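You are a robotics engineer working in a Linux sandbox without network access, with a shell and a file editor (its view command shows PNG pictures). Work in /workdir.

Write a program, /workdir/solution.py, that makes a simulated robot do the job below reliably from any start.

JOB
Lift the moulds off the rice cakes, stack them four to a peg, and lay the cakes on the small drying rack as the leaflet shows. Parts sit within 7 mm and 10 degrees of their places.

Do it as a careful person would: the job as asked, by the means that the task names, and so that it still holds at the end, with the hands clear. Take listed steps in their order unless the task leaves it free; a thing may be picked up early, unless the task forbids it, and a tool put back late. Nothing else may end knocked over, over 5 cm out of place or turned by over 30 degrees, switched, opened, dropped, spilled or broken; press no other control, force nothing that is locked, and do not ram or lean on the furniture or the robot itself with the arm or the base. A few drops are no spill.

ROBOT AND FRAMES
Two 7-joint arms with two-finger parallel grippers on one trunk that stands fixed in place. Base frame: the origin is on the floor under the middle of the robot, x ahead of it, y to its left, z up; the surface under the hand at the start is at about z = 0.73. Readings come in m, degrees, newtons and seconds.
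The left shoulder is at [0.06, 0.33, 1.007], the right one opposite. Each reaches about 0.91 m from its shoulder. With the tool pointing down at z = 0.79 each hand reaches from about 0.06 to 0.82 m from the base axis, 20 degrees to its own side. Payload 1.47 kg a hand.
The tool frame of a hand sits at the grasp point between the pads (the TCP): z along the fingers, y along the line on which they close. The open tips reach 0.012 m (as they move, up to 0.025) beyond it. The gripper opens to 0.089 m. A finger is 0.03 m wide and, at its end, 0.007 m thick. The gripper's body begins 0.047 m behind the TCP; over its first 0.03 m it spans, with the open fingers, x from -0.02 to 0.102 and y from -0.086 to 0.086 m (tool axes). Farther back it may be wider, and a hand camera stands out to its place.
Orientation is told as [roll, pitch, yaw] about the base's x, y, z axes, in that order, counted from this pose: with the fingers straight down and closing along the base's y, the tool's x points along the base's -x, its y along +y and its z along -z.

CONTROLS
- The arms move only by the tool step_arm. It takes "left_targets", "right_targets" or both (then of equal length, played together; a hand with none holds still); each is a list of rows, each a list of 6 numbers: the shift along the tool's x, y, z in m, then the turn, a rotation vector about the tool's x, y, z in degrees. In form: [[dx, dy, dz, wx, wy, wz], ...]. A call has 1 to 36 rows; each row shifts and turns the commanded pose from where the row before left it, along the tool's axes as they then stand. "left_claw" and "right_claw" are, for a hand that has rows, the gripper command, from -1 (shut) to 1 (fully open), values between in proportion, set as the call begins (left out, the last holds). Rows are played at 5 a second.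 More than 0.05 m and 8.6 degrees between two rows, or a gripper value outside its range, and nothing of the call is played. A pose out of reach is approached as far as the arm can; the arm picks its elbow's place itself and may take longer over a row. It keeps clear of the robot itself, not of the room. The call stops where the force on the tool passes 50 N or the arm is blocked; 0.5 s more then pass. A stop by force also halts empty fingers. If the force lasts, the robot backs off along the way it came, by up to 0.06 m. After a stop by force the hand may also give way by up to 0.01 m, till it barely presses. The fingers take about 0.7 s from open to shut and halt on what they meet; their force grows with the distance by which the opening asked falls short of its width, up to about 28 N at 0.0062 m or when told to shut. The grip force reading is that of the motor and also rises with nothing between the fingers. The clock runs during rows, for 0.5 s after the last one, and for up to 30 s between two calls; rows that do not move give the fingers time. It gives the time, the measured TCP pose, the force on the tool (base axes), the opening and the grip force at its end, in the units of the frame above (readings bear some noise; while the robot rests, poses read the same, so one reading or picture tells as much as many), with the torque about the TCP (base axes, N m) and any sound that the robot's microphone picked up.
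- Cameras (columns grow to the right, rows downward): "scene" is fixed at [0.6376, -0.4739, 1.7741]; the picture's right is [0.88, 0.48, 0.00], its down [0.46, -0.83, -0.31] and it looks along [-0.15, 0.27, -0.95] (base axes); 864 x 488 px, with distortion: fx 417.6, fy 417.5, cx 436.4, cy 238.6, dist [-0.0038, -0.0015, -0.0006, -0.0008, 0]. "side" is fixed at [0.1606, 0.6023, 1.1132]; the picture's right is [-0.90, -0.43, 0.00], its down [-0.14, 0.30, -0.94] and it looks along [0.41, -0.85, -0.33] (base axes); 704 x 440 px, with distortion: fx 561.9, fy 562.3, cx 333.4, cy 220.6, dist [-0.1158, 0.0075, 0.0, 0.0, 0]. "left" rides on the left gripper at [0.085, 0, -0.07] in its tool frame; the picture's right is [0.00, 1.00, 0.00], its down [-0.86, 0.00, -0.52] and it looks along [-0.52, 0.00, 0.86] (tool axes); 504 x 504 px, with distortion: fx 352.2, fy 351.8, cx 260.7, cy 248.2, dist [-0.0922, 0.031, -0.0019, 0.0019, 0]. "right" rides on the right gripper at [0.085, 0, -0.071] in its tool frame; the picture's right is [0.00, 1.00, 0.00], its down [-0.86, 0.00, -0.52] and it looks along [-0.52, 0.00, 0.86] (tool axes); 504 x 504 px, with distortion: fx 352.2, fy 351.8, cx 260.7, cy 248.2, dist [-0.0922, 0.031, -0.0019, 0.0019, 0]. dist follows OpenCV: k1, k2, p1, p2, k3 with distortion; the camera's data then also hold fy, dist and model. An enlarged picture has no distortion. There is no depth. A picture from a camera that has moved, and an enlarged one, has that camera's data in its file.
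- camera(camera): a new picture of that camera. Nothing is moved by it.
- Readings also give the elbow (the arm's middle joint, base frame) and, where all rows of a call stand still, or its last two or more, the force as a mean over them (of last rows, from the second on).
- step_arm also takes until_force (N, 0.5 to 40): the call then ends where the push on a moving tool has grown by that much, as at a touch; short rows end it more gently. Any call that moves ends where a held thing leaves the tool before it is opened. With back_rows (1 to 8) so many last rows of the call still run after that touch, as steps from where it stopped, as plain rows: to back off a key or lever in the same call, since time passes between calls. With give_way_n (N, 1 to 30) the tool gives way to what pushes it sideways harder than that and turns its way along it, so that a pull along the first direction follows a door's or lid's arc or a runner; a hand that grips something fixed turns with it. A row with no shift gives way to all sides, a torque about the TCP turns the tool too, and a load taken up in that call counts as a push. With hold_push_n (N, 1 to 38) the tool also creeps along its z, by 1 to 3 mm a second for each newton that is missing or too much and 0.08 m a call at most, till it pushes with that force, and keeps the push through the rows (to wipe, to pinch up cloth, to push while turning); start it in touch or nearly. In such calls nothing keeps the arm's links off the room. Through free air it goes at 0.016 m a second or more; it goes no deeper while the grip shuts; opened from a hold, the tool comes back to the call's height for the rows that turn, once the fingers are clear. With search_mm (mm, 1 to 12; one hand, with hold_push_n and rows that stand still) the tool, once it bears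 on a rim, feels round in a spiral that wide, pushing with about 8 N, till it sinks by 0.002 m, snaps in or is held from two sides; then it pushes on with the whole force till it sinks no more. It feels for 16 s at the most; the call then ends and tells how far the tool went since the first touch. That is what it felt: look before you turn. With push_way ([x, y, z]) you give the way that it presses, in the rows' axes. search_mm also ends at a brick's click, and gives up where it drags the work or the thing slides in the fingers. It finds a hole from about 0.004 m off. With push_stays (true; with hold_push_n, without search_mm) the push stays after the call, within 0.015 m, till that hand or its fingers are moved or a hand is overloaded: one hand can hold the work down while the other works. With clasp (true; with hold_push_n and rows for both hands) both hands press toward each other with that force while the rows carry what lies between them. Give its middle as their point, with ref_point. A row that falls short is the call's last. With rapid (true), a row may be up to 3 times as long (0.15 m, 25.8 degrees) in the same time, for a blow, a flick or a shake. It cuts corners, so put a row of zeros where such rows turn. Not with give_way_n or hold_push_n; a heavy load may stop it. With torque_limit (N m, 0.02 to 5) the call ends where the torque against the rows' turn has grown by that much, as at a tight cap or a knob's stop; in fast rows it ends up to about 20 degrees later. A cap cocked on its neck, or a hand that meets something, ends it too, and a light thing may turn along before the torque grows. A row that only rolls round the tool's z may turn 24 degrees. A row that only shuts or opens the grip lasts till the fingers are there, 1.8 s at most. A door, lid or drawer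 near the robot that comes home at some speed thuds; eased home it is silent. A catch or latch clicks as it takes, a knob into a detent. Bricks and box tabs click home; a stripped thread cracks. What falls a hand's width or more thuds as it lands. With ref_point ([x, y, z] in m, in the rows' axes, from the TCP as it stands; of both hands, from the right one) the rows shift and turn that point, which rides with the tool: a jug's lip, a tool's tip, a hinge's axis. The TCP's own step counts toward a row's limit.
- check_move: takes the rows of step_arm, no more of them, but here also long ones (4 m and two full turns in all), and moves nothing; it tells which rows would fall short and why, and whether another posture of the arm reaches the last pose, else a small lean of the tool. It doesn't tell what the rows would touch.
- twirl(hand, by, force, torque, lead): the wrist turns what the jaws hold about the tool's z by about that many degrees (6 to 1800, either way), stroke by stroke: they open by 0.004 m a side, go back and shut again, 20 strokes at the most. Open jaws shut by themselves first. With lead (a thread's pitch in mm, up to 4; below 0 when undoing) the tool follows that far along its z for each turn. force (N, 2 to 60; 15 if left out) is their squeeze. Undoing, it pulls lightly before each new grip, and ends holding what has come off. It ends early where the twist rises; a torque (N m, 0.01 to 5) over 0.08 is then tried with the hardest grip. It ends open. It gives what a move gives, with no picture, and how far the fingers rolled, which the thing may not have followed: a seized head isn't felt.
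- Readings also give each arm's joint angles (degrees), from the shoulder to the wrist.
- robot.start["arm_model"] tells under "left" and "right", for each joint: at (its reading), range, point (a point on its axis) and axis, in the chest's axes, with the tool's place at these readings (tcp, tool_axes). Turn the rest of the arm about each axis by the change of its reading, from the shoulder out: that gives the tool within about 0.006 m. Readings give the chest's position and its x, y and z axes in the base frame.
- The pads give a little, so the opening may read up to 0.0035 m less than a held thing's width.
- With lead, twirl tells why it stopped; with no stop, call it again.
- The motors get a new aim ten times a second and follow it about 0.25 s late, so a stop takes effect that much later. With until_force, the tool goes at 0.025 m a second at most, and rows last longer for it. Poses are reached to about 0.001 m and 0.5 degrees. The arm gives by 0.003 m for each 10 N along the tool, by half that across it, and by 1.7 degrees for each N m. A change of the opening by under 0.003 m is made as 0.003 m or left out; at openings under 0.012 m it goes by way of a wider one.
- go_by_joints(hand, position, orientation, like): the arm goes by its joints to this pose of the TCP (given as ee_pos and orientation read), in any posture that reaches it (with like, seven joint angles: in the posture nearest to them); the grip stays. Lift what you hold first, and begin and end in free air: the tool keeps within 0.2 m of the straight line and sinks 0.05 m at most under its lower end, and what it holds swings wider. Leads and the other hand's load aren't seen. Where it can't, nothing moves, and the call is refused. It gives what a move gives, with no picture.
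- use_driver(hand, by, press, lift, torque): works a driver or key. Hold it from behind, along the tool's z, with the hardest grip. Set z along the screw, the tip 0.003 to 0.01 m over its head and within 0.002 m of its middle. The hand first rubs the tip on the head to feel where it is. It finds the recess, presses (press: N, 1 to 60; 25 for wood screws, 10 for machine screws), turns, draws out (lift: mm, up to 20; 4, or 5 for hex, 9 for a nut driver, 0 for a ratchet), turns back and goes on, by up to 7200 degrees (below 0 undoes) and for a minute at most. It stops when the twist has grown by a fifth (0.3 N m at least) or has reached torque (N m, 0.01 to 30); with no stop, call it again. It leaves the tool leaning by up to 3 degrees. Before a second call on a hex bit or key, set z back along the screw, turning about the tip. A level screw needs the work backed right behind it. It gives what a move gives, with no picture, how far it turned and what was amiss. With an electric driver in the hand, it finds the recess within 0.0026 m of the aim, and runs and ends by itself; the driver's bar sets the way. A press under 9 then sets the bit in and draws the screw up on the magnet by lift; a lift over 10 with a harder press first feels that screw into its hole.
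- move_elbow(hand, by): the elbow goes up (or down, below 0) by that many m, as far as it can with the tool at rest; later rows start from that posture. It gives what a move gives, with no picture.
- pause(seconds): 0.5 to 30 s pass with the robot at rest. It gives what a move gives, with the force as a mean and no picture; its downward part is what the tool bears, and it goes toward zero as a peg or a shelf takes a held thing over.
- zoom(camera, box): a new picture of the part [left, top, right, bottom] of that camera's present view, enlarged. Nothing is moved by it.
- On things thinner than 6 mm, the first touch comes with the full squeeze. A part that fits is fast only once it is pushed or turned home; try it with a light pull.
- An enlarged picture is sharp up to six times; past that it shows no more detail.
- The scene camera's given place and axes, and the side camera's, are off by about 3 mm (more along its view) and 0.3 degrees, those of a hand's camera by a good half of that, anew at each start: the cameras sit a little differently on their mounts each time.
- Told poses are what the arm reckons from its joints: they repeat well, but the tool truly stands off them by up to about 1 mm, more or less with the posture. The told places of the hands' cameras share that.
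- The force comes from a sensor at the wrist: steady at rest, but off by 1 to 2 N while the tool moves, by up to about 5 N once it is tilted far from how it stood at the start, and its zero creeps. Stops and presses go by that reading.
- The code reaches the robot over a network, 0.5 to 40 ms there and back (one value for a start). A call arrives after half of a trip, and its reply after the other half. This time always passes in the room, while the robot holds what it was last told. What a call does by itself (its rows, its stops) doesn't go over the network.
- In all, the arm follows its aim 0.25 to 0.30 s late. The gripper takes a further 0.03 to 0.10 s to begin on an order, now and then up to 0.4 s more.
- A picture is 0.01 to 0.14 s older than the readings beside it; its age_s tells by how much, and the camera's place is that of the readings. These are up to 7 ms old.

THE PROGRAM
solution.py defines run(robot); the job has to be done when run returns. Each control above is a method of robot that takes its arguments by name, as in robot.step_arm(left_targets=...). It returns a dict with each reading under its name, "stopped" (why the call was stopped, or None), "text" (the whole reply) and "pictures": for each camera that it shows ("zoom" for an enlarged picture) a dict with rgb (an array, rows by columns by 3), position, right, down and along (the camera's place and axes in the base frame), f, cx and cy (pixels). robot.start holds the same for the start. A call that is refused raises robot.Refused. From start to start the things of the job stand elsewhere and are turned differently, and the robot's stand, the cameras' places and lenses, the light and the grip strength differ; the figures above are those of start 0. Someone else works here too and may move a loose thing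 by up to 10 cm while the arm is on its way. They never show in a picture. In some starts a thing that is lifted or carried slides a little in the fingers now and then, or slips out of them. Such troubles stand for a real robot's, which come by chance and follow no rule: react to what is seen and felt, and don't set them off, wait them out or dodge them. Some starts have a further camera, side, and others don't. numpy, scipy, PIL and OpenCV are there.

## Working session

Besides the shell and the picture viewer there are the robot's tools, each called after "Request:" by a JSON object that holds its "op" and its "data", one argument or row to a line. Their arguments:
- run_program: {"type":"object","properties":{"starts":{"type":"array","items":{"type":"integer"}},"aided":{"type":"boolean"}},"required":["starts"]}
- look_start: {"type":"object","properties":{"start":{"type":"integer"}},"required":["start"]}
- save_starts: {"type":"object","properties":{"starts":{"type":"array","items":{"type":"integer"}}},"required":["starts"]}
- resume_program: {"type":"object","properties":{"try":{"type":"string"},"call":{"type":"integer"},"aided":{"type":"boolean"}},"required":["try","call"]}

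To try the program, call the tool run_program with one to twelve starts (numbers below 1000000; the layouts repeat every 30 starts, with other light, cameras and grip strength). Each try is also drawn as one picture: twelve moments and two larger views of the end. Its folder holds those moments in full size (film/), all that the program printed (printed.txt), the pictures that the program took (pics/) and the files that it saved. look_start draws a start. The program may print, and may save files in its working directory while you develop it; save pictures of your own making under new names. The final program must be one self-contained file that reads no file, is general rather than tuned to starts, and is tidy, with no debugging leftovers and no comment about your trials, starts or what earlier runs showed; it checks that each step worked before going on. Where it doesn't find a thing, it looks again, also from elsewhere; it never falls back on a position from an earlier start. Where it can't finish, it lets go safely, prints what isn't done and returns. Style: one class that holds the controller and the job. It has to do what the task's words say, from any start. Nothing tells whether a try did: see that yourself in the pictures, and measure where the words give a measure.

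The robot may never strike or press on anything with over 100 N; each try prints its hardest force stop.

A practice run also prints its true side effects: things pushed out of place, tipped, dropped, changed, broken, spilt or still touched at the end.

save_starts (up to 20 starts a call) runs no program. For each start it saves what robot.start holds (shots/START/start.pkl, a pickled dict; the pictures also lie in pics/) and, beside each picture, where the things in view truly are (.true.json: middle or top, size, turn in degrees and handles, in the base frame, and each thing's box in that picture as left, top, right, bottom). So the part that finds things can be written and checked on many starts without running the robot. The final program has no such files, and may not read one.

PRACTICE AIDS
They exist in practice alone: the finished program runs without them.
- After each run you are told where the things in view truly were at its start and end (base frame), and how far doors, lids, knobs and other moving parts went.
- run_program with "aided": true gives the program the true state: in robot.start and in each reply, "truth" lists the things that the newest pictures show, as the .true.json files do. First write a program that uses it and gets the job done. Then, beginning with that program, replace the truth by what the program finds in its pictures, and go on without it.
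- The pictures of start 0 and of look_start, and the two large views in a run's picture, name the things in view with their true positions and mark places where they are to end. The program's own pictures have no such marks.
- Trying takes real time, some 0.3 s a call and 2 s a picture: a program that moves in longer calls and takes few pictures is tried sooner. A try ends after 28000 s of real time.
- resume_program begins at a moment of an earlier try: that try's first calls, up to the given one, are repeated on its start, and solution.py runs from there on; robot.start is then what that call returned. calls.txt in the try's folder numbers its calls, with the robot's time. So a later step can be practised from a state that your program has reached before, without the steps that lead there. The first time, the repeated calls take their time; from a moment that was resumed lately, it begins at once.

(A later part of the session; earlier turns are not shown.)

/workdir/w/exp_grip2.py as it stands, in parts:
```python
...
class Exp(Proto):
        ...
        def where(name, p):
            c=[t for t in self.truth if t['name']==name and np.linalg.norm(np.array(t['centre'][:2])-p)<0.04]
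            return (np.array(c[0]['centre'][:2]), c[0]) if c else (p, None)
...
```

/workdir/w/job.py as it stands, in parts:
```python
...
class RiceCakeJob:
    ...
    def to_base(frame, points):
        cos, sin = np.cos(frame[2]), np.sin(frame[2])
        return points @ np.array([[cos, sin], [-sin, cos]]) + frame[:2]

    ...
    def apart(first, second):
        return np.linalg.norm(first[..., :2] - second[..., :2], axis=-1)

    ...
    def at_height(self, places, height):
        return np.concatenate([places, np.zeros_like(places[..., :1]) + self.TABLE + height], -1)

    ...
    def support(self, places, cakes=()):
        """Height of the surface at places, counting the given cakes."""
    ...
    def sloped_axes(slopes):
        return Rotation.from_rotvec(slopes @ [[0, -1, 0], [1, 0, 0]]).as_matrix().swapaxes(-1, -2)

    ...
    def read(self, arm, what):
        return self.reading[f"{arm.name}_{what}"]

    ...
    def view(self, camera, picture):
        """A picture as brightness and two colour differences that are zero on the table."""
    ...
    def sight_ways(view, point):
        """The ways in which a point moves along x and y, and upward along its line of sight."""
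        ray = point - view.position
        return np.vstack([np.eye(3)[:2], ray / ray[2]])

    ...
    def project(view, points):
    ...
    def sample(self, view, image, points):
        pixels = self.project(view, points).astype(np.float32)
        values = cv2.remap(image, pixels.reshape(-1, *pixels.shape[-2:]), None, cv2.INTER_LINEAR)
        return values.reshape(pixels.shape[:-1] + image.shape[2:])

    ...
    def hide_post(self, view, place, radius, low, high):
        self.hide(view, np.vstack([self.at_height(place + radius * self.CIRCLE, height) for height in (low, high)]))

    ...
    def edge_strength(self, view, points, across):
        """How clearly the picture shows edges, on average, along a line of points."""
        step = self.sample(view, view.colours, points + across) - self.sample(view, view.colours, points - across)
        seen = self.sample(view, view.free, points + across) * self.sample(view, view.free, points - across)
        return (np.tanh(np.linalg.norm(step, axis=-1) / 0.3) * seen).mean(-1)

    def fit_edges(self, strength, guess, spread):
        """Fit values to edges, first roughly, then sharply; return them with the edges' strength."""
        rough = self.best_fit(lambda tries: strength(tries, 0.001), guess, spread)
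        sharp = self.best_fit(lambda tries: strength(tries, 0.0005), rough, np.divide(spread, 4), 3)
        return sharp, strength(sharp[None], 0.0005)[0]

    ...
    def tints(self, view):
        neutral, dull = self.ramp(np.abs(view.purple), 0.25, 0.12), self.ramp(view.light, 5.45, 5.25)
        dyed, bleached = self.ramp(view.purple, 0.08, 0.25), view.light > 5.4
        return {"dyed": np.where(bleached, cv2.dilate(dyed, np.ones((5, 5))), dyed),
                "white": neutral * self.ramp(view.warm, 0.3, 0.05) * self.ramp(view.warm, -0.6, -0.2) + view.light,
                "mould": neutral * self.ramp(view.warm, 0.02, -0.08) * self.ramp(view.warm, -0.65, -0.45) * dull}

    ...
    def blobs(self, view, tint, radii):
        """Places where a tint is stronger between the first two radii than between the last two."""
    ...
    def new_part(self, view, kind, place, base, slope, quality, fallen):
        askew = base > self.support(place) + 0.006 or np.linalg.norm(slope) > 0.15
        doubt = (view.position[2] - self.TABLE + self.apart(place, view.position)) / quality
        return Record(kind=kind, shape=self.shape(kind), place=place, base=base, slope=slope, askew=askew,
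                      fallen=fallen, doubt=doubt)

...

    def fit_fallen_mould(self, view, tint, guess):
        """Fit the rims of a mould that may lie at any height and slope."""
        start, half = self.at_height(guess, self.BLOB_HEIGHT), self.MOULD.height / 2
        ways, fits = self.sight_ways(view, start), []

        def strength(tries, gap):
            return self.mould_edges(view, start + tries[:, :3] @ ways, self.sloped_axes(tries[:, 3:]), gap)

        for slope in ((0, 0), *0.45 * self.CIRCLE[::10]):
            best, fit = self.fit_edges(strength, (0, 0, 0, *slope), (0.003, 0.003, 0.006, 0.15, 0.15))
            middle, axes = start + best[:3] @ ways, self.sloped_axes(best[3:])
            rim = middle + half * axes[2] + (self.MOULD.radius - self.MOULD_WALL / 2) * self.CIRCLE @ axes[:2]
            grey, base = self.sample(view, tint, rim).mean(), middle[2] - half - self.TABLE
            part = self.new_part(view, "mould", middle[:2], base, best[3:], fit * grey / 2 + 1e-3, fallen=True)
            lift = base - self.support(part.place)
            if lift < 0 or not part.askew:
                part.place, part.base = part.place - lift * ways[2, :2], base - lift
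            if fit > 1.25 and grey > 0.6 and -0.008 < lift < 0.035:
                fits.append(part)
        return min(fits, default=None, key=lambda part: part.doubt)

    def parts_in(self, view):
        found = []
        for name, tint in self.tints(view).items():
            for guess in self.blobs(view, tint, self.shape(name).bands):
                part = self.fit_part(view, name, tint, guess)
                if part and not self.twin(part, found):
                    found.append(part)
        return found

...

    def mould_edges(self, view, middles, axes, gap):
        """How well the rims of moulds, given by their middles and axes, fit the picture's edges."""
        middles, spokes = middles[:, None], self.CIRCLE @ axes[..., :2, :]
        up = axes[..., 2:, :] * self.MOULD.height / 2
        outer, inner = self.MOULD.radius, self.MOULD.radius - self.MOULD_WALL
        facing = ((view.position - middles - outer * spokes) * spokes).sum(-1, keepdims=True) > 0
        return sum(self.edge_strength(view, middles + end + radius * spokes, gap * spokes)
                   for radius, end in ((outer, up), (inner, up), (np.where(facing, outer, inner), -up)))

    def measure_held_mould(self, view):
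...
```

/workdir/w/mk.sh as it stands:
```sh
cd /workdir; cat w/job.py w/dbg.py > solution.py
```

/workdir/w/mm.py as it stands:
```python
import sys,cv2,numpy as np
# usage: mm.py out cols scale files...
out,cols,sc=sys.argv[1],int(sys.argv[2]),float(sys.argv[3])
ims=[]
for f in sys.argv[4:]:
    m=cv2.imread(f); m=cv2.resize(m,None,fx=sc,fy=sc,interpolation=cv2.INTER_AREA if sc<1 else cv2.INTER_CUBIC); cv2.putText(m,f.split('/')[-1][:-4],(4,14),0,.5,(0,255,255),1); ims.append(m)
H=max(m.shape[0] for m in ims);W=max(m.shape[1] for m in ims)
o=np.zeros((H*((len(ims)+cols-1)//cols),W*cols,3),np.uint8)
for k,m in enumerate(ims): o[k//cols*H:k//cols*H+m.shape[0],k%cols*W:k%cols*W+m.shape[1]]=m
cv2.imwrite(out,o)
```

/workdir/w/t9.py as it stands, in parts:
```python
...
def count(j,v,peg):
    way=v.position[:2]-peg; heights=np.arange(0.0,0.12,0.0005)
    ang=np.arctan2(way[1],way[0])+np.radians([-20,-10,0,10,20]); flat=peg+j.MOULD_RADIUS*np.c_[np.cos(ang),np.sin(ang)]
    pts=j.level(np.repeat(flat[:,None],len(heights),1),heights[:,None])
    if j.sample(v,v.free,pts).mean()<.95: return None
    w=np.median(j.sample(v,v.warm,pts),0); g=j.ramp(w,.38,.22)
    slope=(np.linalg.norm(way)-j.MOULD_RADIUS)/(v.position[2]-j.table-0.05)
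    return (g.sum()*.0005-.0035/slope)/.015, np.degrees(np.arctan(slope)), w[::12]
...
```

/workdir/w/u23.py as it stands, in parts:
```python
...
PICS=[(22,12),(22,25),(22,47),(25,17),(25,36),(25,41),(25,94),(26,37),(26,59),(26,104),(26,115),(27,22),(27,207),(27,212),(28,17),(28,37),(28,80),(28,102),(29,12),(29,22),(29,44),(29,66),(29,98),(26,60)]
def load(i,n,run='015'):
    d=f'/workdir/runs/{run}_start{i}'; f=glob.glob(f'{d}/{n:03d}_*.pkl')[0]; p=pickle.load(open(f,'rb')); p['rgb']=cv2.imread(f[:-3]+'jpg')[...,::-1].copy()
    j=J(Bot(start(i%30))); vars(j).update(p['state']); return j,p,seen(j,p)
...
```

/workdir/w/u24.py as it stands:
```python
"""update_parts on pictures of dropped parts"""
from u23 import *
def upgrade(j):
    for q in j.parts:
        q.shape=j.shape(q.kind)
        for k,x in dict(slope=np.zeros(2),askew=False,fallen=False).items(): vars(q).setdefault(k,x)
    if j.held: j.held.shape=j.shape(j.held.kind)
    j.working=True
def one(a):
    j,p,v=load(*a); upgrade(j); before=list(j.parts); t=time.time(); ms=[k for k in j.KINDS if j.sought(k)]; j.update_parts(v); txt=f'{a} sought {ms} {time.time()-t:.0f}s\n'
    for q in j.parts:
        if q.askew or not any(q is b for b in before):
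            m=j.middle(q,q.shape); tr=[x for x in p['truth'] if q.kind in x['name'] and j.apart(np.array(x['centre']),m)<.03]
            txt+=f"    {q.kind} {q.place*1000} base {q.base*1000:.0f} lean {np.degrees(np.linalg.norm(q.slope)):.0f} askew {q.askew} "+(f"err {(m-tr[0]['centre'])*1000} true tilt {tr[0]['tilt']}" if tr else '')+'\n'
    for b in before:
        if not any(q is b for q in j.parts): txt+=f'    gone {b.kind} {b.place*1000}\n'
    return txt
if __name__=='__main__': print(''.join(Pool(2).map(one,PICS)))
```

```bash
cd /workdir/w; sed -n '175,230p' ../runs/017_start3/log.txt | grep "look\|parts" | cut -c1-120; cat > u29.py <<'EOF'
from u24 import *
np.set_printoptions(precision=2)
def diag(a):
    run,i,n,at=a; j,p,v=load(i,n,run); upgrade(j); T=j.tints(v)['mould']; at=np.array(at); txt=f'{a}\n'
    for peg in j.to_base(j.rack,j.PEGS): j.hide_post(v,peg,.0315,.018,.092)
    for g in [g for g in j.blobs(v,T,j.MOULD.bands) if j.apart(g,at)<.04]+[at]:
        c=j.at_height(g,.02); ways=j.sight_ways(v,c); f=lambda P,gap:j.mould_edges(v,c+P[:,:3]@ways,j.sloped_axes(P[:,3:]),gap); out=[]
        for l in [(0,0),*(.45*j.CIRCLE[::10])]:
            b,s=j.fit_edges(f,(0,0,0,*l),(.003,.003,.006,.15,.15)); m=c+b[:3]@ways; A=j.sloped_axes(b[3:])
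            out.append((s,j.sample(v,T,m+A[2]*.0075+.028*j.CIRCLE@A[:2]).mean(),(m[2]-.7375)*1000,j.support(m)*1000,*((m[:2]-at)*1000),*b[3:]))
        txt+=f'  seed {(g-at)*1000}\n'+''.join(f'     {np.array(o)}\n' for o in sorted(out)[::-1][:2])
    q=j.project(v,j.at_height(at,.02)).astype(int); im=np.pad(np.dstack([p['rgb'][...,::-1],(T*255).astype(np.uint8)]),((60,60),(60,60),(0,0)))[q[1]:q[1]+120,q[0]:q[0]+120]
    return txt,cv2.resize(np.vstack([im[...,:3],im[...,[3,3,3]]]),None,fx=3,fy=3,interpolation=cv2.INTER_CUBIC)
if __name__=='__main__':
    R=Pool(2).map(diag,eval(sys.argv[1])); print(''.join(r[0] for r in R)); cv2.imwrite('/tmp/a.png',np.hstack([r[1] for r in R]))
EOF
python3 u29.py "[('017',28,17,(.577,.023)),('017',28,18,(.577,.023)),('015',28,80,(.541,-.4516)),('015',26,37,(.492,-.422))]"
```

```text
  look 31 check_load right
  look 32 look_over right
  look 33 look_over right
  look 34 look_over right
  look 35 look_over right
  look 36 look_over right
  look 37 look_over right
  look 38 look_over right
  look 39 look_over right
  look 40 look_over right
  look 41 look_over right
('017', 28, 17, (0.577, 0.023))
  seed [ 1.28 -0.17]
     [ 1.06  0.65 15.93  0.   -1.27  1.64  0.31 -0.57]
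     [ 1.06  0.94 16.73  0.    1.05 -0.95 -0.3   0.58]
  seed [0. 0.]
     [ 1.06  0.65 15.63  0.   -1.24  1.68  0.32 -0.57]
     [ 1.06  0.94 16.95  0.    1.05 -0.93 -0.3   0.58]
('017', 28, 18, (0.577, 0.023))
  seed [ 7.01 -9.58]
     [ 0.89  0.7  18.15  0.    0.66 -1.08 -0.31  0.56]
     [ 0.89  0.69 19.91  0.    0.05 -0.15 -0.32  0.56]
  seed [0. 0.]
     [  0.86   0.49  51.61  14.37 -16.71  22.52  -0.18   0.41]
     [  0.82   0.46  39.24  24.55 -13.9   15.2   -0.21   0.35]
('015', 28, 80, (0.541, -0.4516))
  seed [ 0.49 -3.8 ]
     [ 1.54  0.49 21.66  3.17  2.56 -0.87 -0.04  0.51]
     [ 1.54  0.48 22.12  3.28  2.56 -0.79 -0.04  0.51]
  seed [0. 0.]
     [ 1.54  0.38 25.74  4.17  2.51 -0.11 -0.05  0.53]
     [ 1.54  0.52 21.23  3.1   2.55 -0.93 -0.04  0.51]
('015', 26, 37, (0.492, -0.422))
  seed [-34.45  -2.87]
     [ 1.63  0.68 30.04  0.   -0.85 -1.5  -0.    0.18]
     [ 1.59  0.69 28.89  0.   -0.45 -1.48 -0.04  0.15]
  seed [-0.45 -0.87]
     [ 1.62  0.82 12.75  0.   -0.74  0.33  0.06  0.02]
     [ 1.62  0.82 12.47  0.   -0.68  0.34  0.05  0.01]
  seed [0. 0.]
     [ 1.63  0.82 12.73  0.   -0.72  0.28  0.06  0.02]
     [ 1.62  0.82 12.53  0.   -0.73  0.28  0.05  0.02]
```

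View /tmp/a.png

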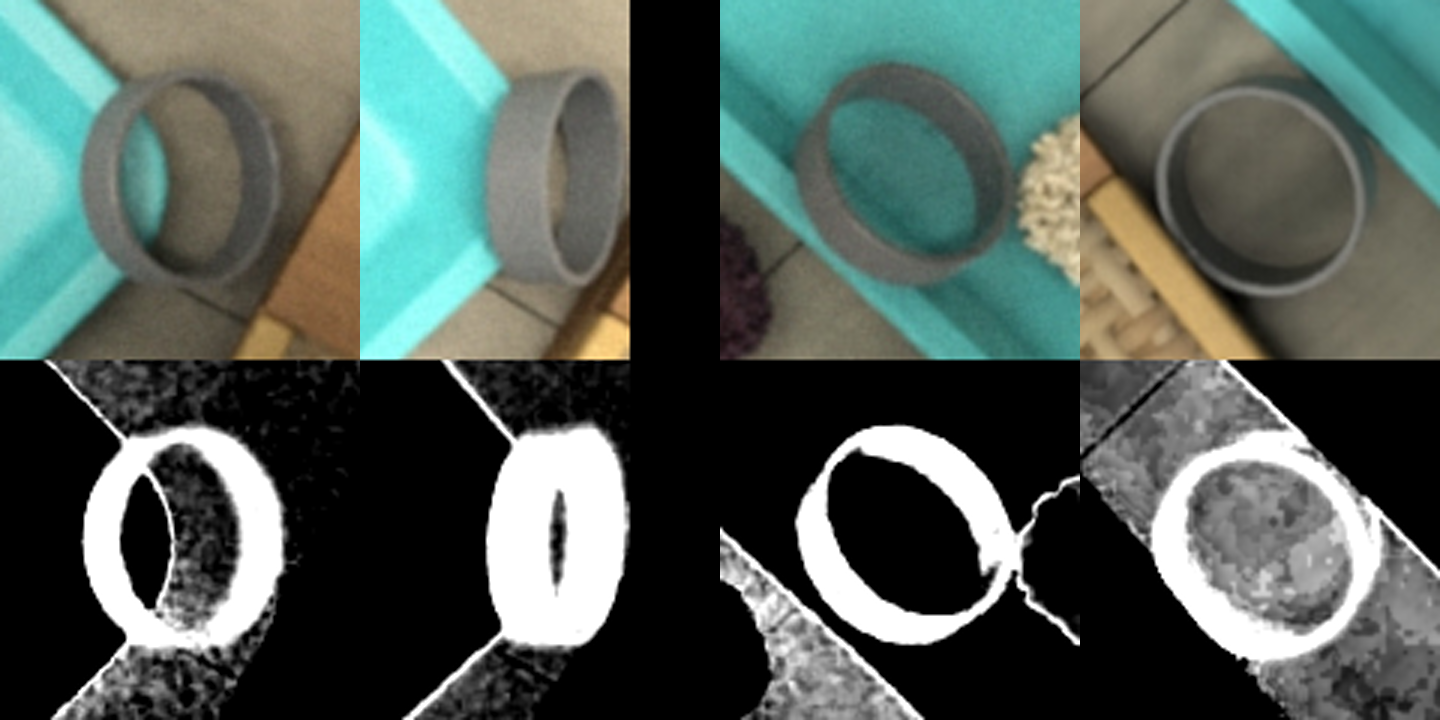

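```bash
cd /workdir; sed -n '175,262p' runs/017_start3/log.txt | grep -v 'mv [lr]\|outline\|raise_elbow\|survey -> \|weave' | cut -c1-140 | head -50
```

```text
DROP mould [  0.547  -0.032   0.86  294.359   0.053] share 0.21
    jaws w0.066 g0.0 F[0.1, 0.1, -0.3]
    jaws w0.054 g0.1 F[0.1, 0.1, -0.3]
  look 31 check_load right
LOST mould
  PICK err planned [ 0.9 -0.3] final [0.5 0.9]
SEARCH ('mould',)
  look 32 look_over right
SURVEY (array([0.511, 0.082]),)
  look 33 look_over right
  survey_tray -> True 
SURVEY (array([ 0.59 , -0.226]),)
SURVEY_RACK ()
  look 34 look_over right
  survey_rack -> True 
SURVEY (array([ 0.557, -0.547]),)
  look 35 look_over right
  survey_tray -> True 
  look 36 look_over right
  stack_in -> 1.8605796001241586 
  count_moulds -> None [2, 2]
  look 37 look_over right
  stack_in -> 1.9858325020720777 
  count_moulds -> None [2, 2]
  look 38 look_over right
  look 39 look_over right
  look 40 look_over right
  look 41 look_over right
  look 42 look_over right
  look 43 look_over right
  look 44 look_over right
  look 45 look_over right
  look 46 look_over right
  look 47 look_over right
  look 48 look_over right
  look 49 look_over right
  search -> None 
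TRANSFER mould [ 0.55  -0.504] off [ 0.   0.  16.7] right cost 0.1 pose [  0.55   -0.504   0.757 130.455   0.   ] slot [-0.07  0.11] t=420.9
  look 50 approach right
  look 51 approach right
  approach -> True 
    jaws w0.0584 g16.2 F[0.2, -0.5, -0.4]
  look 52 check_load right true-in-hand deep  [ 2.3  0.8 17.4] tilt 0
    in hand [ 0.   0.  16.7  0. ] -> [ 0.9 -0.9 16.6 -1. ]
  pick -> True 
```

```bash
cd /workdir; sed -n '264,300p' runs/017_start3/log.txt | grep 'parts\|look' | cut -c1-170 | head; grep -n "parts + mould" runs/017_start3/log.txt | cut -c1-170; cd w; python3 mm.py /tmp/b.png 4 0.9 ../runs/017_start3/03[2348]_*.jpg
```

```text
  look 53 check_load right
  look 54 look_over right
    parts + mould[ 0.674 -0.236]ASKEW(b18 s[-0.16 -0.18]) mould[ 0.547 -0.04 ]ASKEW(b18 s[-0.01  0.77]) 
  look 55 approach right
  look 56 approach right
  look 57 check_load right
  look 58 check_load right
275:    parts + mould[ 0.674 -0.236]ASKEW(b18 s[-0.16 -0.18]) mould[ 0.547 -0.04 ]ASKEW(b18 s[-0.01  0.77]) 
404:    parts + mould[ 0.522 -0.138] 
```

View /tmp/b.png

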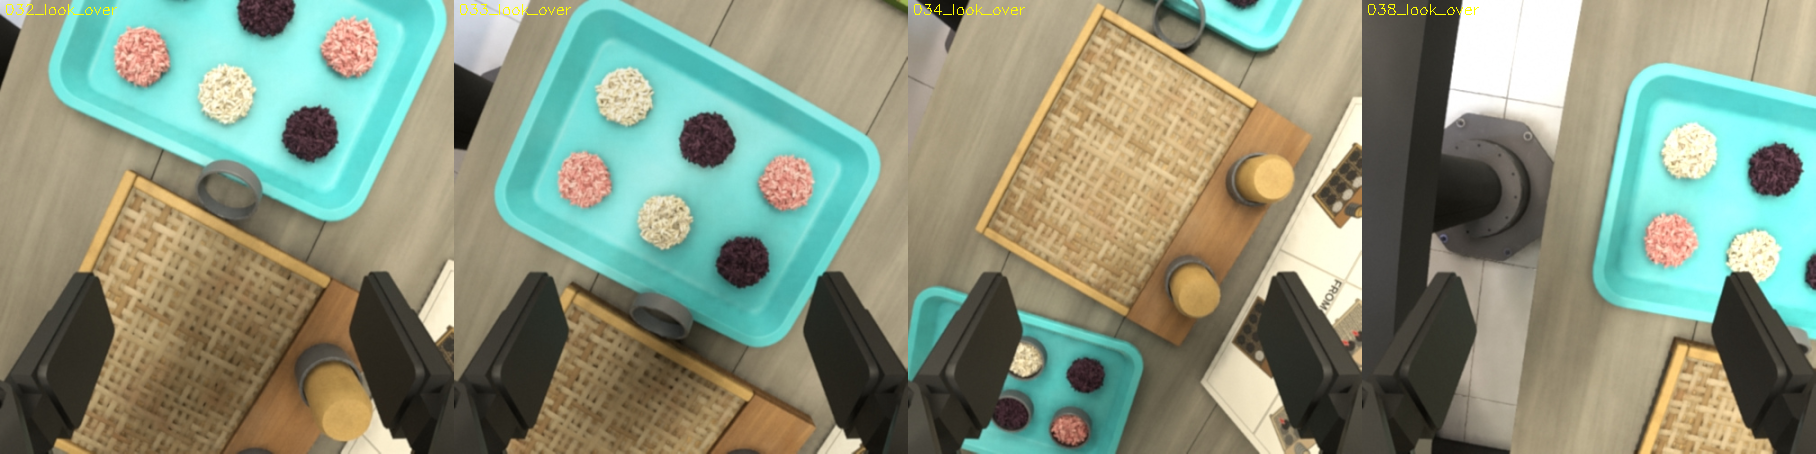

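```bash
cd /workdir/w; python3 u29.py "[('017',3,n,(.547,-.04)) for n in (32,33,34,38)]"
```

```text
('017', 3, 32, (0.547, -0.04))
  seed [-0.01 -2.24]
     [ 1.2   0.47 18.94  0.    1.14  1.1   0.1   0.02]
     [ 1.2   0.47 18.92  0.    1.14  1.09  0.09  0.02]
  seed [0. 0.]
     [ 1.2   0.47 19.13  0.    1.12  1.11  0.09  0.02]
     [ 1.2   0.47 18.75  0.    1.16  1.1   0.1   0.02]
('017', 3, 33, (0.547, -0.04))
  seed [ 1.52 -9.73]
     [ 1.01  0.56 18.94  0.    1.13 -0.52  0.02  0.75]
     [ 1.01  0.5  21.46  0.    0.96  0.54  0.02  0.75]
  seed [0. 0.]
     [ 1.01  0.6  17.77  0.    1.25 -0.95  0.02  0.75]
     [ 1.01  0.58 17.39  0.    1.32 -1.18  0.02  0.75]
('017', 3, 34, (0.547, -0.04))
  seed [-0.6   4.25]
     [ 1.12  0.4  11.66  0.    2.65  0.12 -0.2   0.42]
     [  1.12   0.38  31.18   0.     4.29 -14.91  -0.05  -0.12]
  seed [0. 0.]
     [  1.12   0.39  30.03   0.     4.07 -14.34  -0.07  -0.12]
     [  1.12   0.44  29.88   0.     4.42 -13.48   0.03  -0.12]
('017', 3, 38, (0.547, -0.04))
  seed [0. 0.]
     [ 0.12  0.47 23.79 28.    4.35 14.65 -1.02 -0.21]
     [ 0.12  0.51 28.41 28.   -0.35 16.76 -0.99 -0.15]
```

```bash
cd /workdir/w; cat > u30.py <<'EOF'
from u24 import *
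np.set_printoptions(precision=2)
def sil(j,v,T,middles,axes,gap):
    middles,spokes=middles[:,None],j.CIRCLE@axes[...,:2,:]; up=axes[...,2:,:]*.0075
    facing=((v.position-middles-.0295*spokes)*spokes).sum(-1,keepdims=True)>0
    end=np.where(facing,-up,up); out=[]
    for P,sg in ((middles+end+.0295*spokes,1),(middles-end+.0265*spokes,-1)):
        out.append(sg*((j.sample(v,T,P-gap*spokes)-j.sample(v,T,P+gap*spokes))*j.sample(v,v.free,P)).mean(-1))
    return np.array(out)
def diag(a):
    run,i,n=a; j,p,v=load(i,n,run); upgrade(j); T=j.tints(v)['mould']; R=[]
    for peg in j.to_base(j.rack,j.PEGS): j.hide_post(v,peg,.0315,.018,.092)
    for g in j.blobs(v,T,j.MOULD.bands):
        c=j.at_height(g,.02); ways=j.sight_ways(v,c); out=[]
        def f(P,gap):
            m,A=c+P[:,:3]@ways,j.sloped_axes(P[:,3:]); return j.mould_edges(v,m,A,gap)+sil(j,v,T,m,A,gap+.0005).sum(0)
        for l in [(0,0),*(.5*j.CIRCLE[::10])]:
            b,s=j.fit_edges(f,(0,0,0,*l),(.003,.003,.006,.15,.15)); m=c+b[:3]@ways; A=j.sloped_axes(b[3:])
            so,si=sil(j,v,T,m[None],A[None],.001)[:,0]; low=m-A[2]*.0075+.028*j.CIRCLE@A[:2]
            out.append((s,s-so-si,so,si,j.sample(v,T,m+.028*j.CIRCLE@A[:2]).mean(),(m[2]-.7375)*1000,(j.support(low)+.73-low[:,2]).max()*1000,*(m[:2]*1000),*b[3:]))
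        out.sort(reverse=True); q=j.project(v,j.at_height(g,.02)).astype(int); im=p['rgb'][...,::-1].copy(); o=out[0]
        A=j.sloped_axes(np.array(o[9:])); m=np.r_[o[7],o[8],o[5]+737.5]/1000
        for r in j.project(v,m+A[2]*.0075+.028*j.CIRCLE[::2]@A[:2]): cv2.circle(im,tuple(np.round(r).astype(int)),1,(0,0,255),-1)
        q=np.clip(q,0,503); R.append((a,out,np.pad(im,((60,60),(60,60),(0,0)))[q[1]:q[1]+120,q[0]:q[0]+120].copy()))
    return R
L=[('015',i,n) for i,n in PICS]+[('017',3,n) for n in (32,33,34,36,37,54,55)]+[('017',28,n) for n in (17,18,19,21,25,41,52,55,64,65)]
if __name__=='__main__':
    R=sum(Pool(2).map(diag,L,1),[]); R.sort(key=lambda r:-r[1][0][0]); pickle.dump(R,open('/tmp/sil.pkl','wb')); print(len(R))
EOF
time python3 u30.py; cat > u31.py <<'EOF'
import pickle,cv2,numpy as np
R=pickle.load(open('/tmp/sil.pkl','rb')); R.sort(key=lambda r:-(r[1][0][2]+r[1][0][3])); I=[]
for a,out,im in R[:150]:
    o=out[0]; im=cv2.resize(im,(128,128)); im=np.vstack([im,np.zeros((30,128,3),np.uint8)])
    cv2.putText(im,f'e{o[1]:.1f} s{o[2]:.2f} {o[3]:.2f}',(0,140),0,.42,(0,255,255)); cv2.putText(im,f'g{o[4]:.1f} z{o[5]:.0f} p{o[6]:.0f}',(0,154),0,.42,(255,255,255)); I.append(im)
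I+=[I[0]*0]*(-len(I)%15); cv2.imwrite('/tmp/a.png',np.vstack([np.hstack(I[k:k+15]) for k in range(0,len(I),15)]))
EOF
python3 u31.py
```

```text
190
real	4m50.409s
user	9m35.350s
sys	0m0.509s
```

View /tmp/a.png

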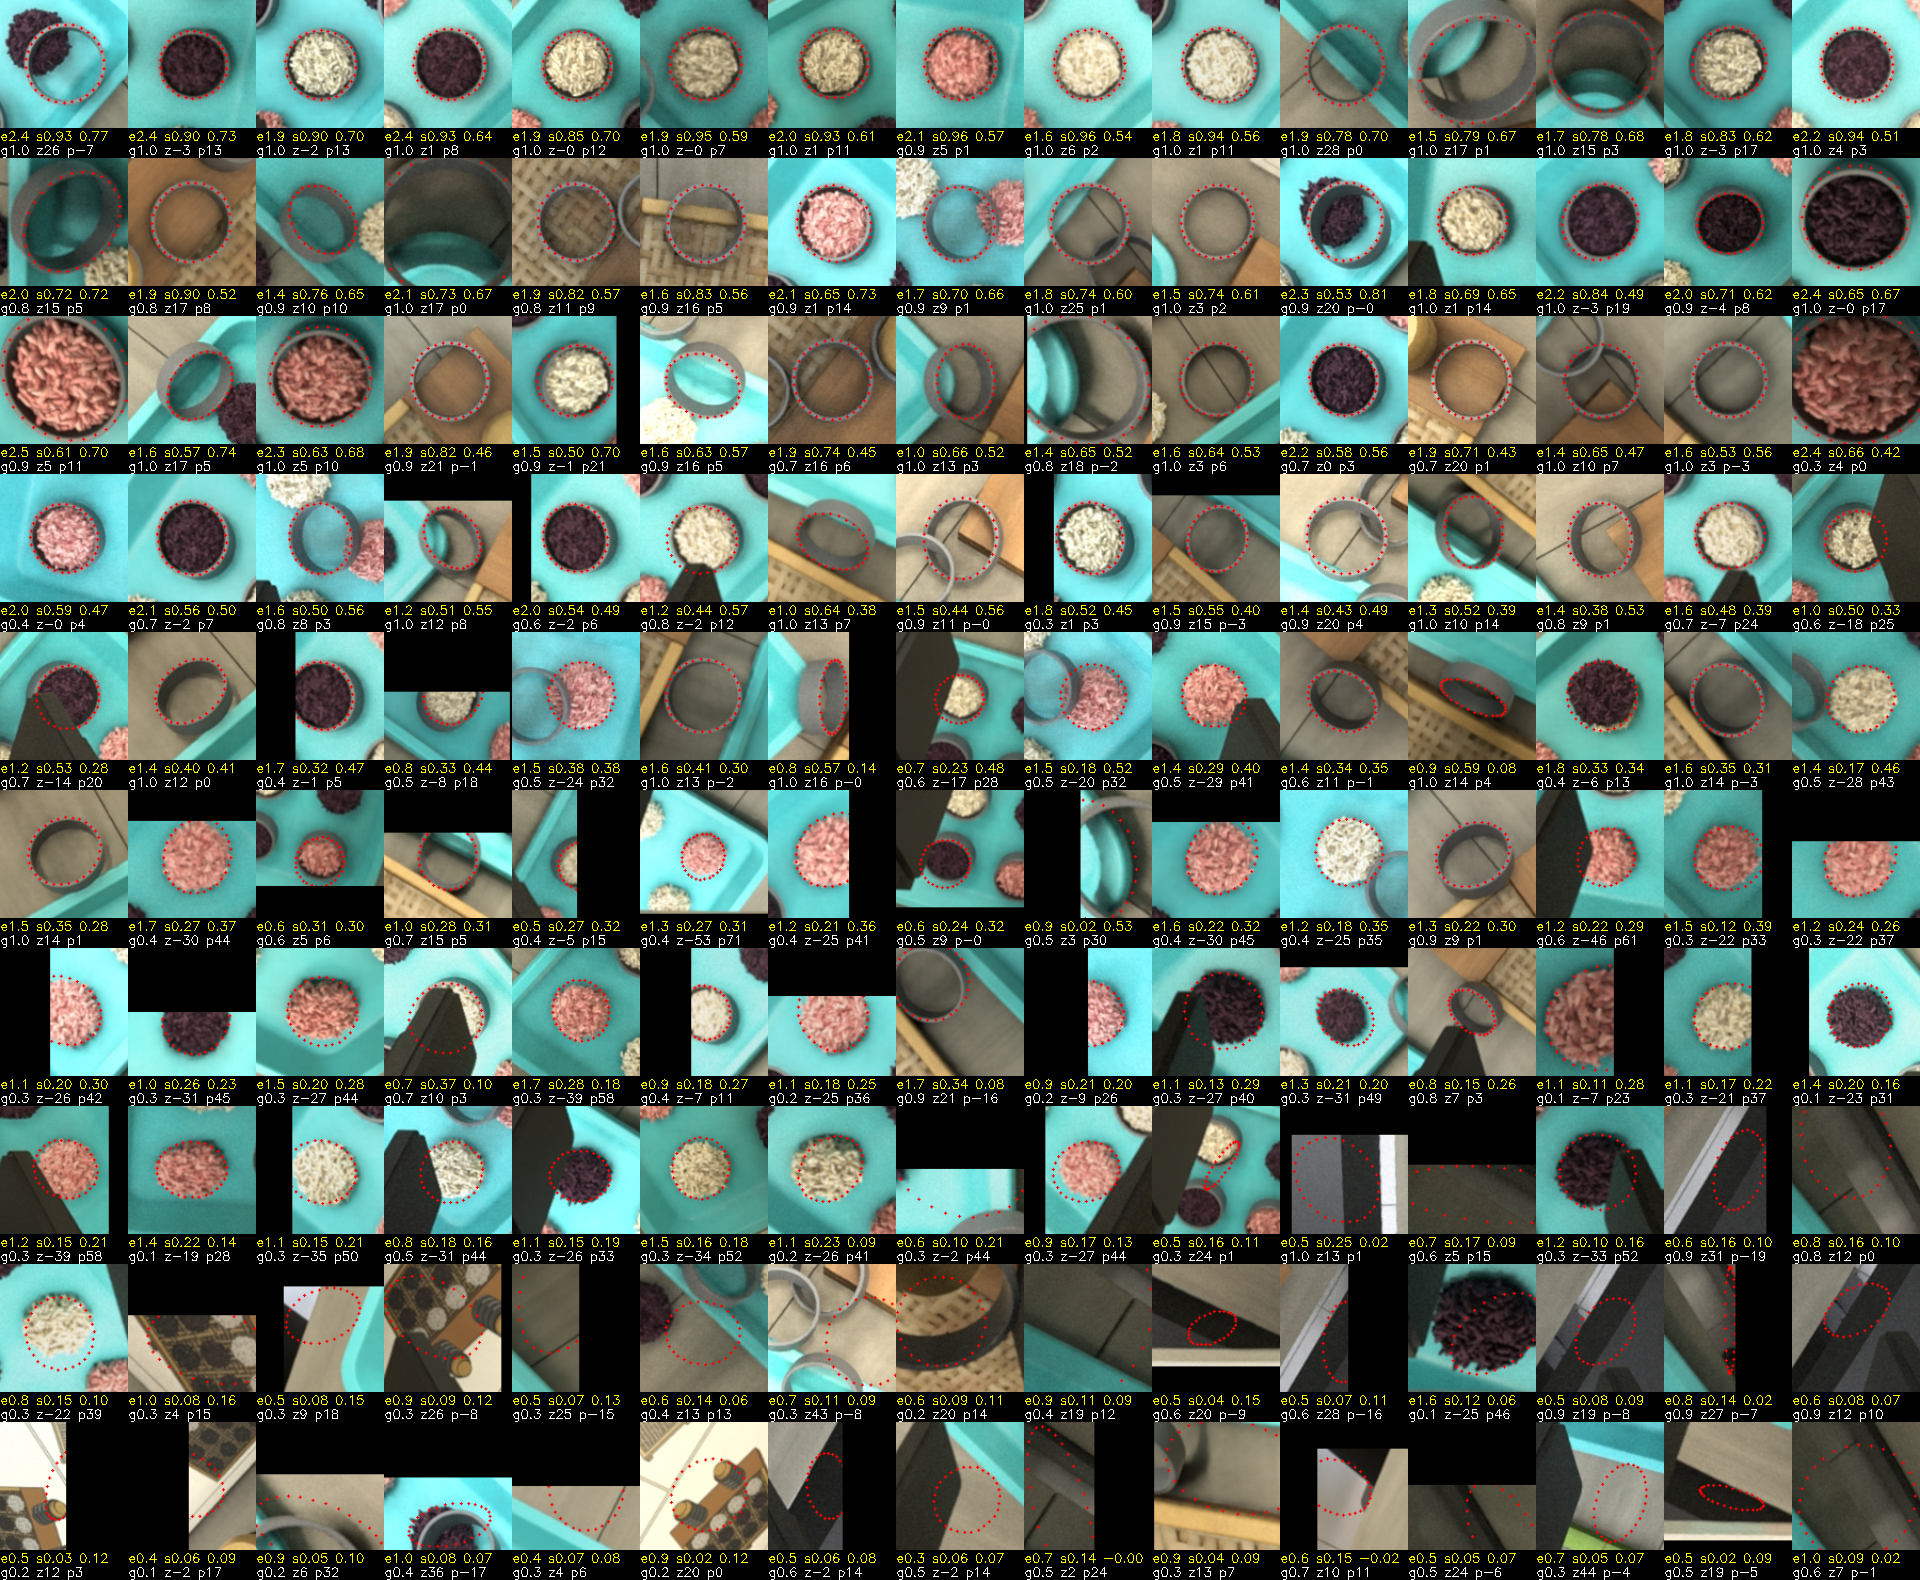

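```bash
cd /workdir/w; python3 - <<'EOF'
s=open('job.py').read()
def rep(a,b,n=1):
    global s
    assert s.count(a)==n,(s.count(a),a)
    s=s.replace(a,b)
a=s.index("    def fit_fallen_mould"); b=s.index("    def parts_in")
s=s[:a]+'''    def fit_fallen_mould(self, view, tint, guess):
        """Fit a mould that may lie at any height and slope, but not in the surface under it."""
        start, half = self.at_height(guess, self.BLOB_HEIGHT), self.MOULD.height / 2
        ways = self.sight_ways(view, start)
        wall = (self.MOULD.radius - self.MOULD_WALL / 2) * self.CIRCLE[::3]

        def strength(tries, gap):
            middles, axes = start + tries[:, :3] @ ways, self.sloped_axes(tries[:, 3:])
            foot = middles[:, None] - half * axes[:, 2:] + wall @ axes[:, :2]
            sunk = np.clip(self.TABLE + self.support(foot) - foot[..., 2], 0, 0.01).mean(-1)
            return self.mould_edges(view, middles, axes, gap, tint) - 100 * sunk

        best, fit = max((self.fit_edges(strength, (0, 0, 0, *slope), (0.003, 0.003, 0.006, 0.15, 0.15))
                         for slope in ((0, 0), *0.5 * self.CIRCLE[::10])), key=lambda fit: fit[1])
        middle, slope = start + best[:3] @ ways, best[3:]
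        if fit < 1.4 or self.sample(view, tint, middle + wall @ self.sloped_axes(slope)[:2]).mean() < 0.55:
            return None
        part = self.new_part(view, "mould", middle[:2], middle[2] - half - self.TABLE, slope, fit / 3, fallen=True)
        lift = part.base - self.support(part.place)
        if lift < 0 or not part.askew:
            part.place, part.base = part.place - lift * ways[2, :2], part.base - lift
        return part

'''+s[b:]
rep('''    def mould_edges(self, view, middles, axes, gap):
        """How well the rims of moulds, given by their middles and axes, fit the picture's edges."""
''','''    def mould_edges(self, view, middles, axes, gap, tint=None):
        """How well moulds, given by their middles and axes, fit the picture's edges and the outline of a tint."""
''')
rep('''        return sum(self.edge_strength(view, middles + end + radius * spokes, gap * spokes)
                   for radius, end in ((outer, up), (inner, up), (np.where(facing, outer, inner), -up)))
''','''        strength = sum(self.edge_strength(view, middles + end + radius * spokes, gap * spokes)
                       for radius, end in ((outer, up), (inner, up), (np.where(facing, outer, inner), -up)))
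        for radius, side in () if tint is None else ((outer, 1), (inner, -1)):
            border = middles + side * np.where(facing, -up, up) + radius * spokes
            across = side * (gap + 0.0005) * spokes
            step = self.sample(view, tint, border - across) - self.sample(view, tint, border + across)
            strength += (step * self.sample(view, view.free, border)).mean(-1)
        return strength
''')
open('job.py','w').write(s)
EOF
cat > u32.py <<'EOF'
from u24 import *
from u30 import L
class V(J):
    def new_part(s,*a,**k): s.q=a[5]*3; return super().new_part(*a,**k)
def diag(a):
    run,i,n=a; j,p,v=load(i,n,run); j.__class__=V; upgrade(j); T=j.tints(v)['mould']; R=[]
    for peg in j.to_base(j.rack,j.PEGS): j.hide_post(v,peg,.0315,.018,.092)
    for g in j.blobs(v,T,j.MOULD.bands):
        r=j.fit_fallen_mould(v,T,g); q=np.clip(j.project(v,j.at_height(g,.02)).astype(int),0,503); im=p['rgb'][...,::-1].copy(); t1=t2=''
        if r:
            A=j.sloped_axes(r.slope); m=j.middle(r,j.MOULD)
            for x in j.project(v,m+A[2]*.0075+.028*j.CIRCLE[::2]@A[:2]): cv2.circle(im,tuple(np.round(x).astype(int)),1,(0,0,255),-1)
            t1=f"f{j.q:.1f} b{r.base*1000:.0f} l{np.degrees(np.linalg.norm(r.slope)):.0f} {'A'*int(r.askew)}"
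            tr=[x for x in p['truth'] if 'mould' in x['name'] and j.apart(np.array(x['centre']),m)<.03]
            if tr: t2=f"e{j.apart(m,np.array(tr[0]['centre']))*1000:.0f} z{(m[2]-tr[0]['centre'][2])*1000:.0f} l{min(tr[0]['tilt'],180-tr[0]['tilt'])}"
        im=cv2.resize(np.pad(im,((60,60),(60,60),(0,0)))[q[1]:q[1]+120,q[0]:q[0]+120],(128,128)); im=np.vstack([im,np.zeros((30,128,3),np.uint8)])
        cv2.putText(im,t1,(0,140),0,.42,(0,255,255)); cv2.putText(im,t2,(0,154),0,.42,(255,255,255)); R.append((j.q if r else 0,im))
    return R
if __name__=='__main__':
    R=sum(Pool(2).map(diag,L,1),[]); R.sort(key=lambda r:-r[0]); I=[r[1] for r in R if r[0]]; print(len(I)); I+=[I[0]*0]*(-len(I)%15)
    S=[cv2.resize(r[1][:128],(64,64)) for r in R if not r[0]]; S+=[S[0]*0]*(-len(S)%30)
    cv2.imwrite('/tmp/a.png',np.vstack([np.hstack(I[k:k+15]) for k in range(0,len(I),15)]+[np.hstack(S[k:k+30]) for k in range(0,len(S),30)]))
EOF
time python3 u32.py
```

```text
62
real	5m14.790s
user	10m24.359s
sys	0m0.646s
```

View /tmp/a.png

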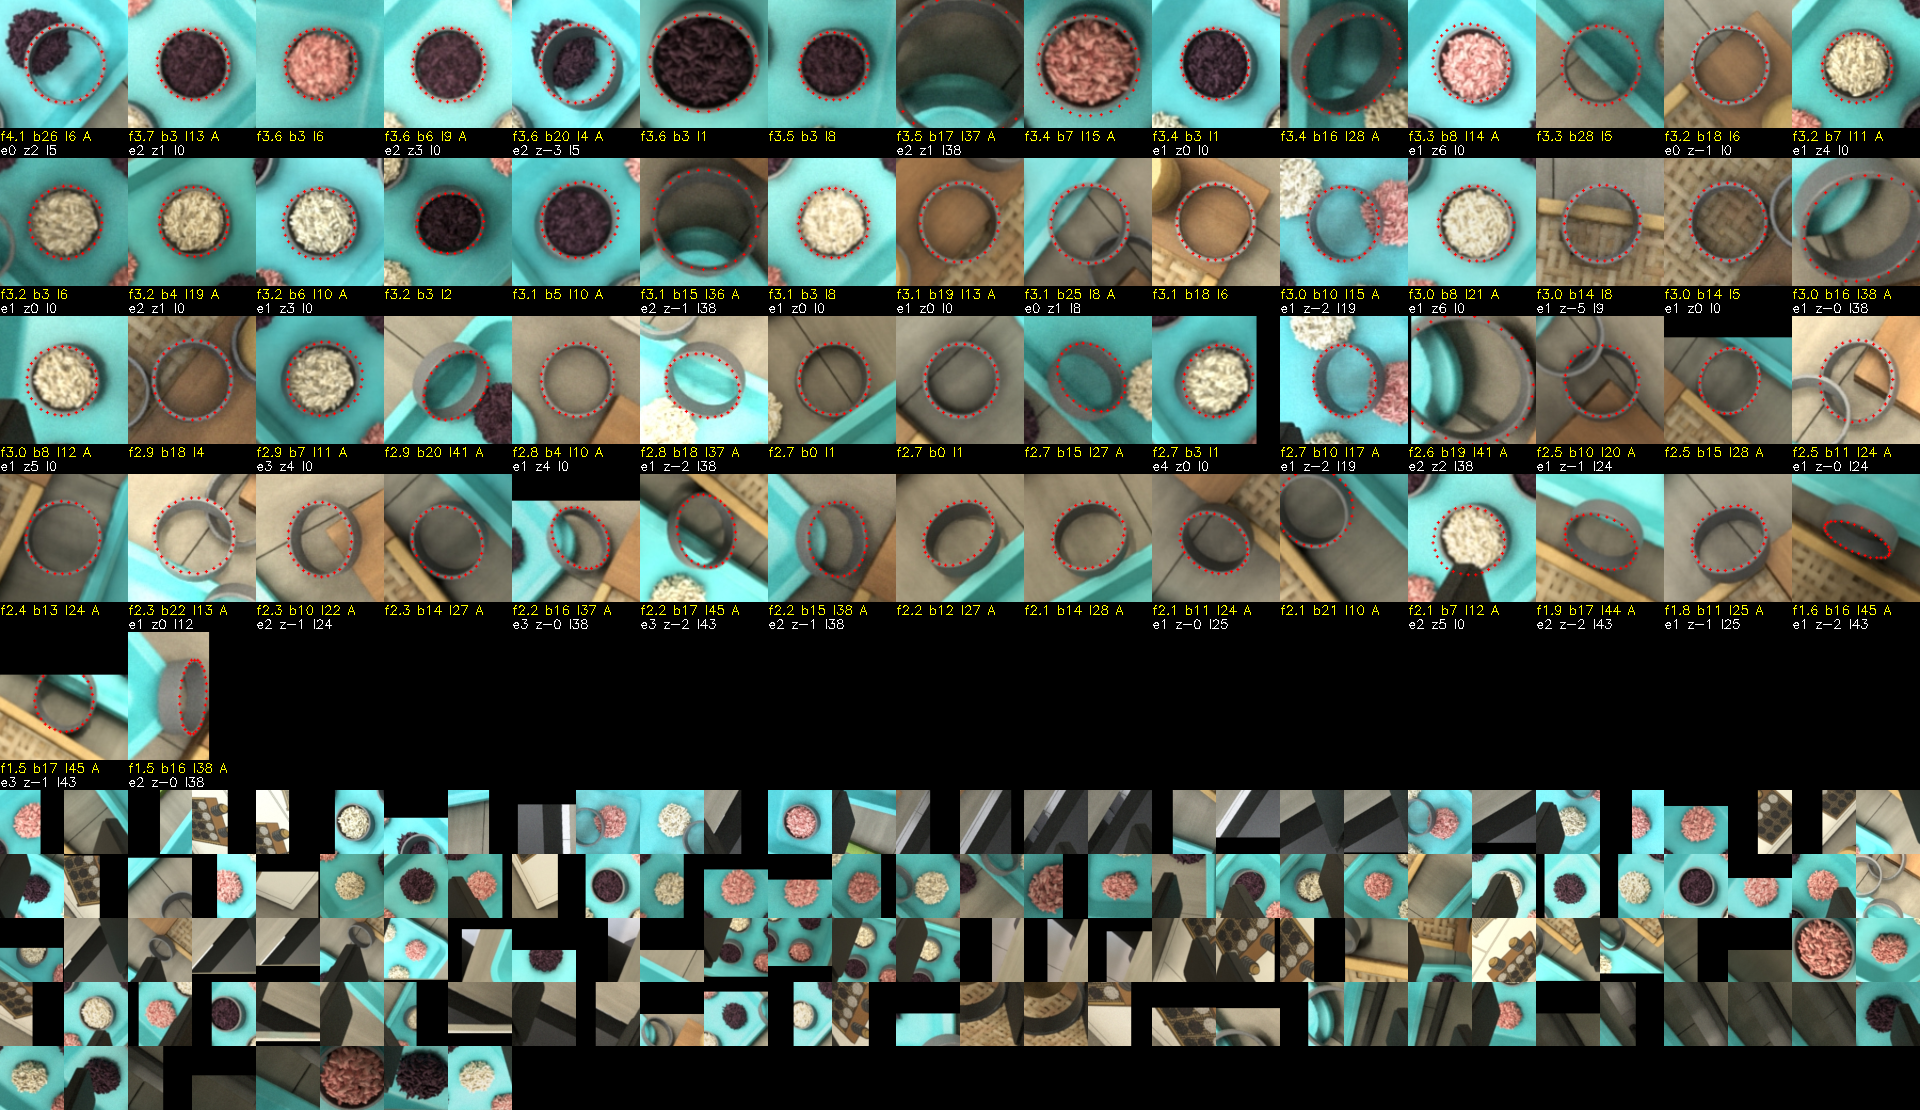

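```bash
cd /workdir/w; python3 - <<'EOF'
s=open('job.py').read()
def rep(a,b,n=1):
    global s
    assert s.count(a)==n,(s.count(a),a)
    s=s.replace(a,b)
rep("""        askew = base > self.support(place) + 0.006 or np.linalg.norm(slope) > 0.15
""","""        \"\"\"A part counts as askew if it is not on the lowest ground under it.\"\"\"
        askew = base > self.support(place + 0.02 * self.CIRCLE).min() + 0.006
""")
rep("place=place, base=base, slope=slope, askew=askew,\n                      fallen=fallen, doubt=doubt)","place=place, base=base, slope=slope * askew,\n                      askew=askew, fallen=fallen, doubt=doubt)")
open('job.py','w').write(s)
EOF
awk 'length>120' job.py; sh mk.sh
```

```text
(no output)
```

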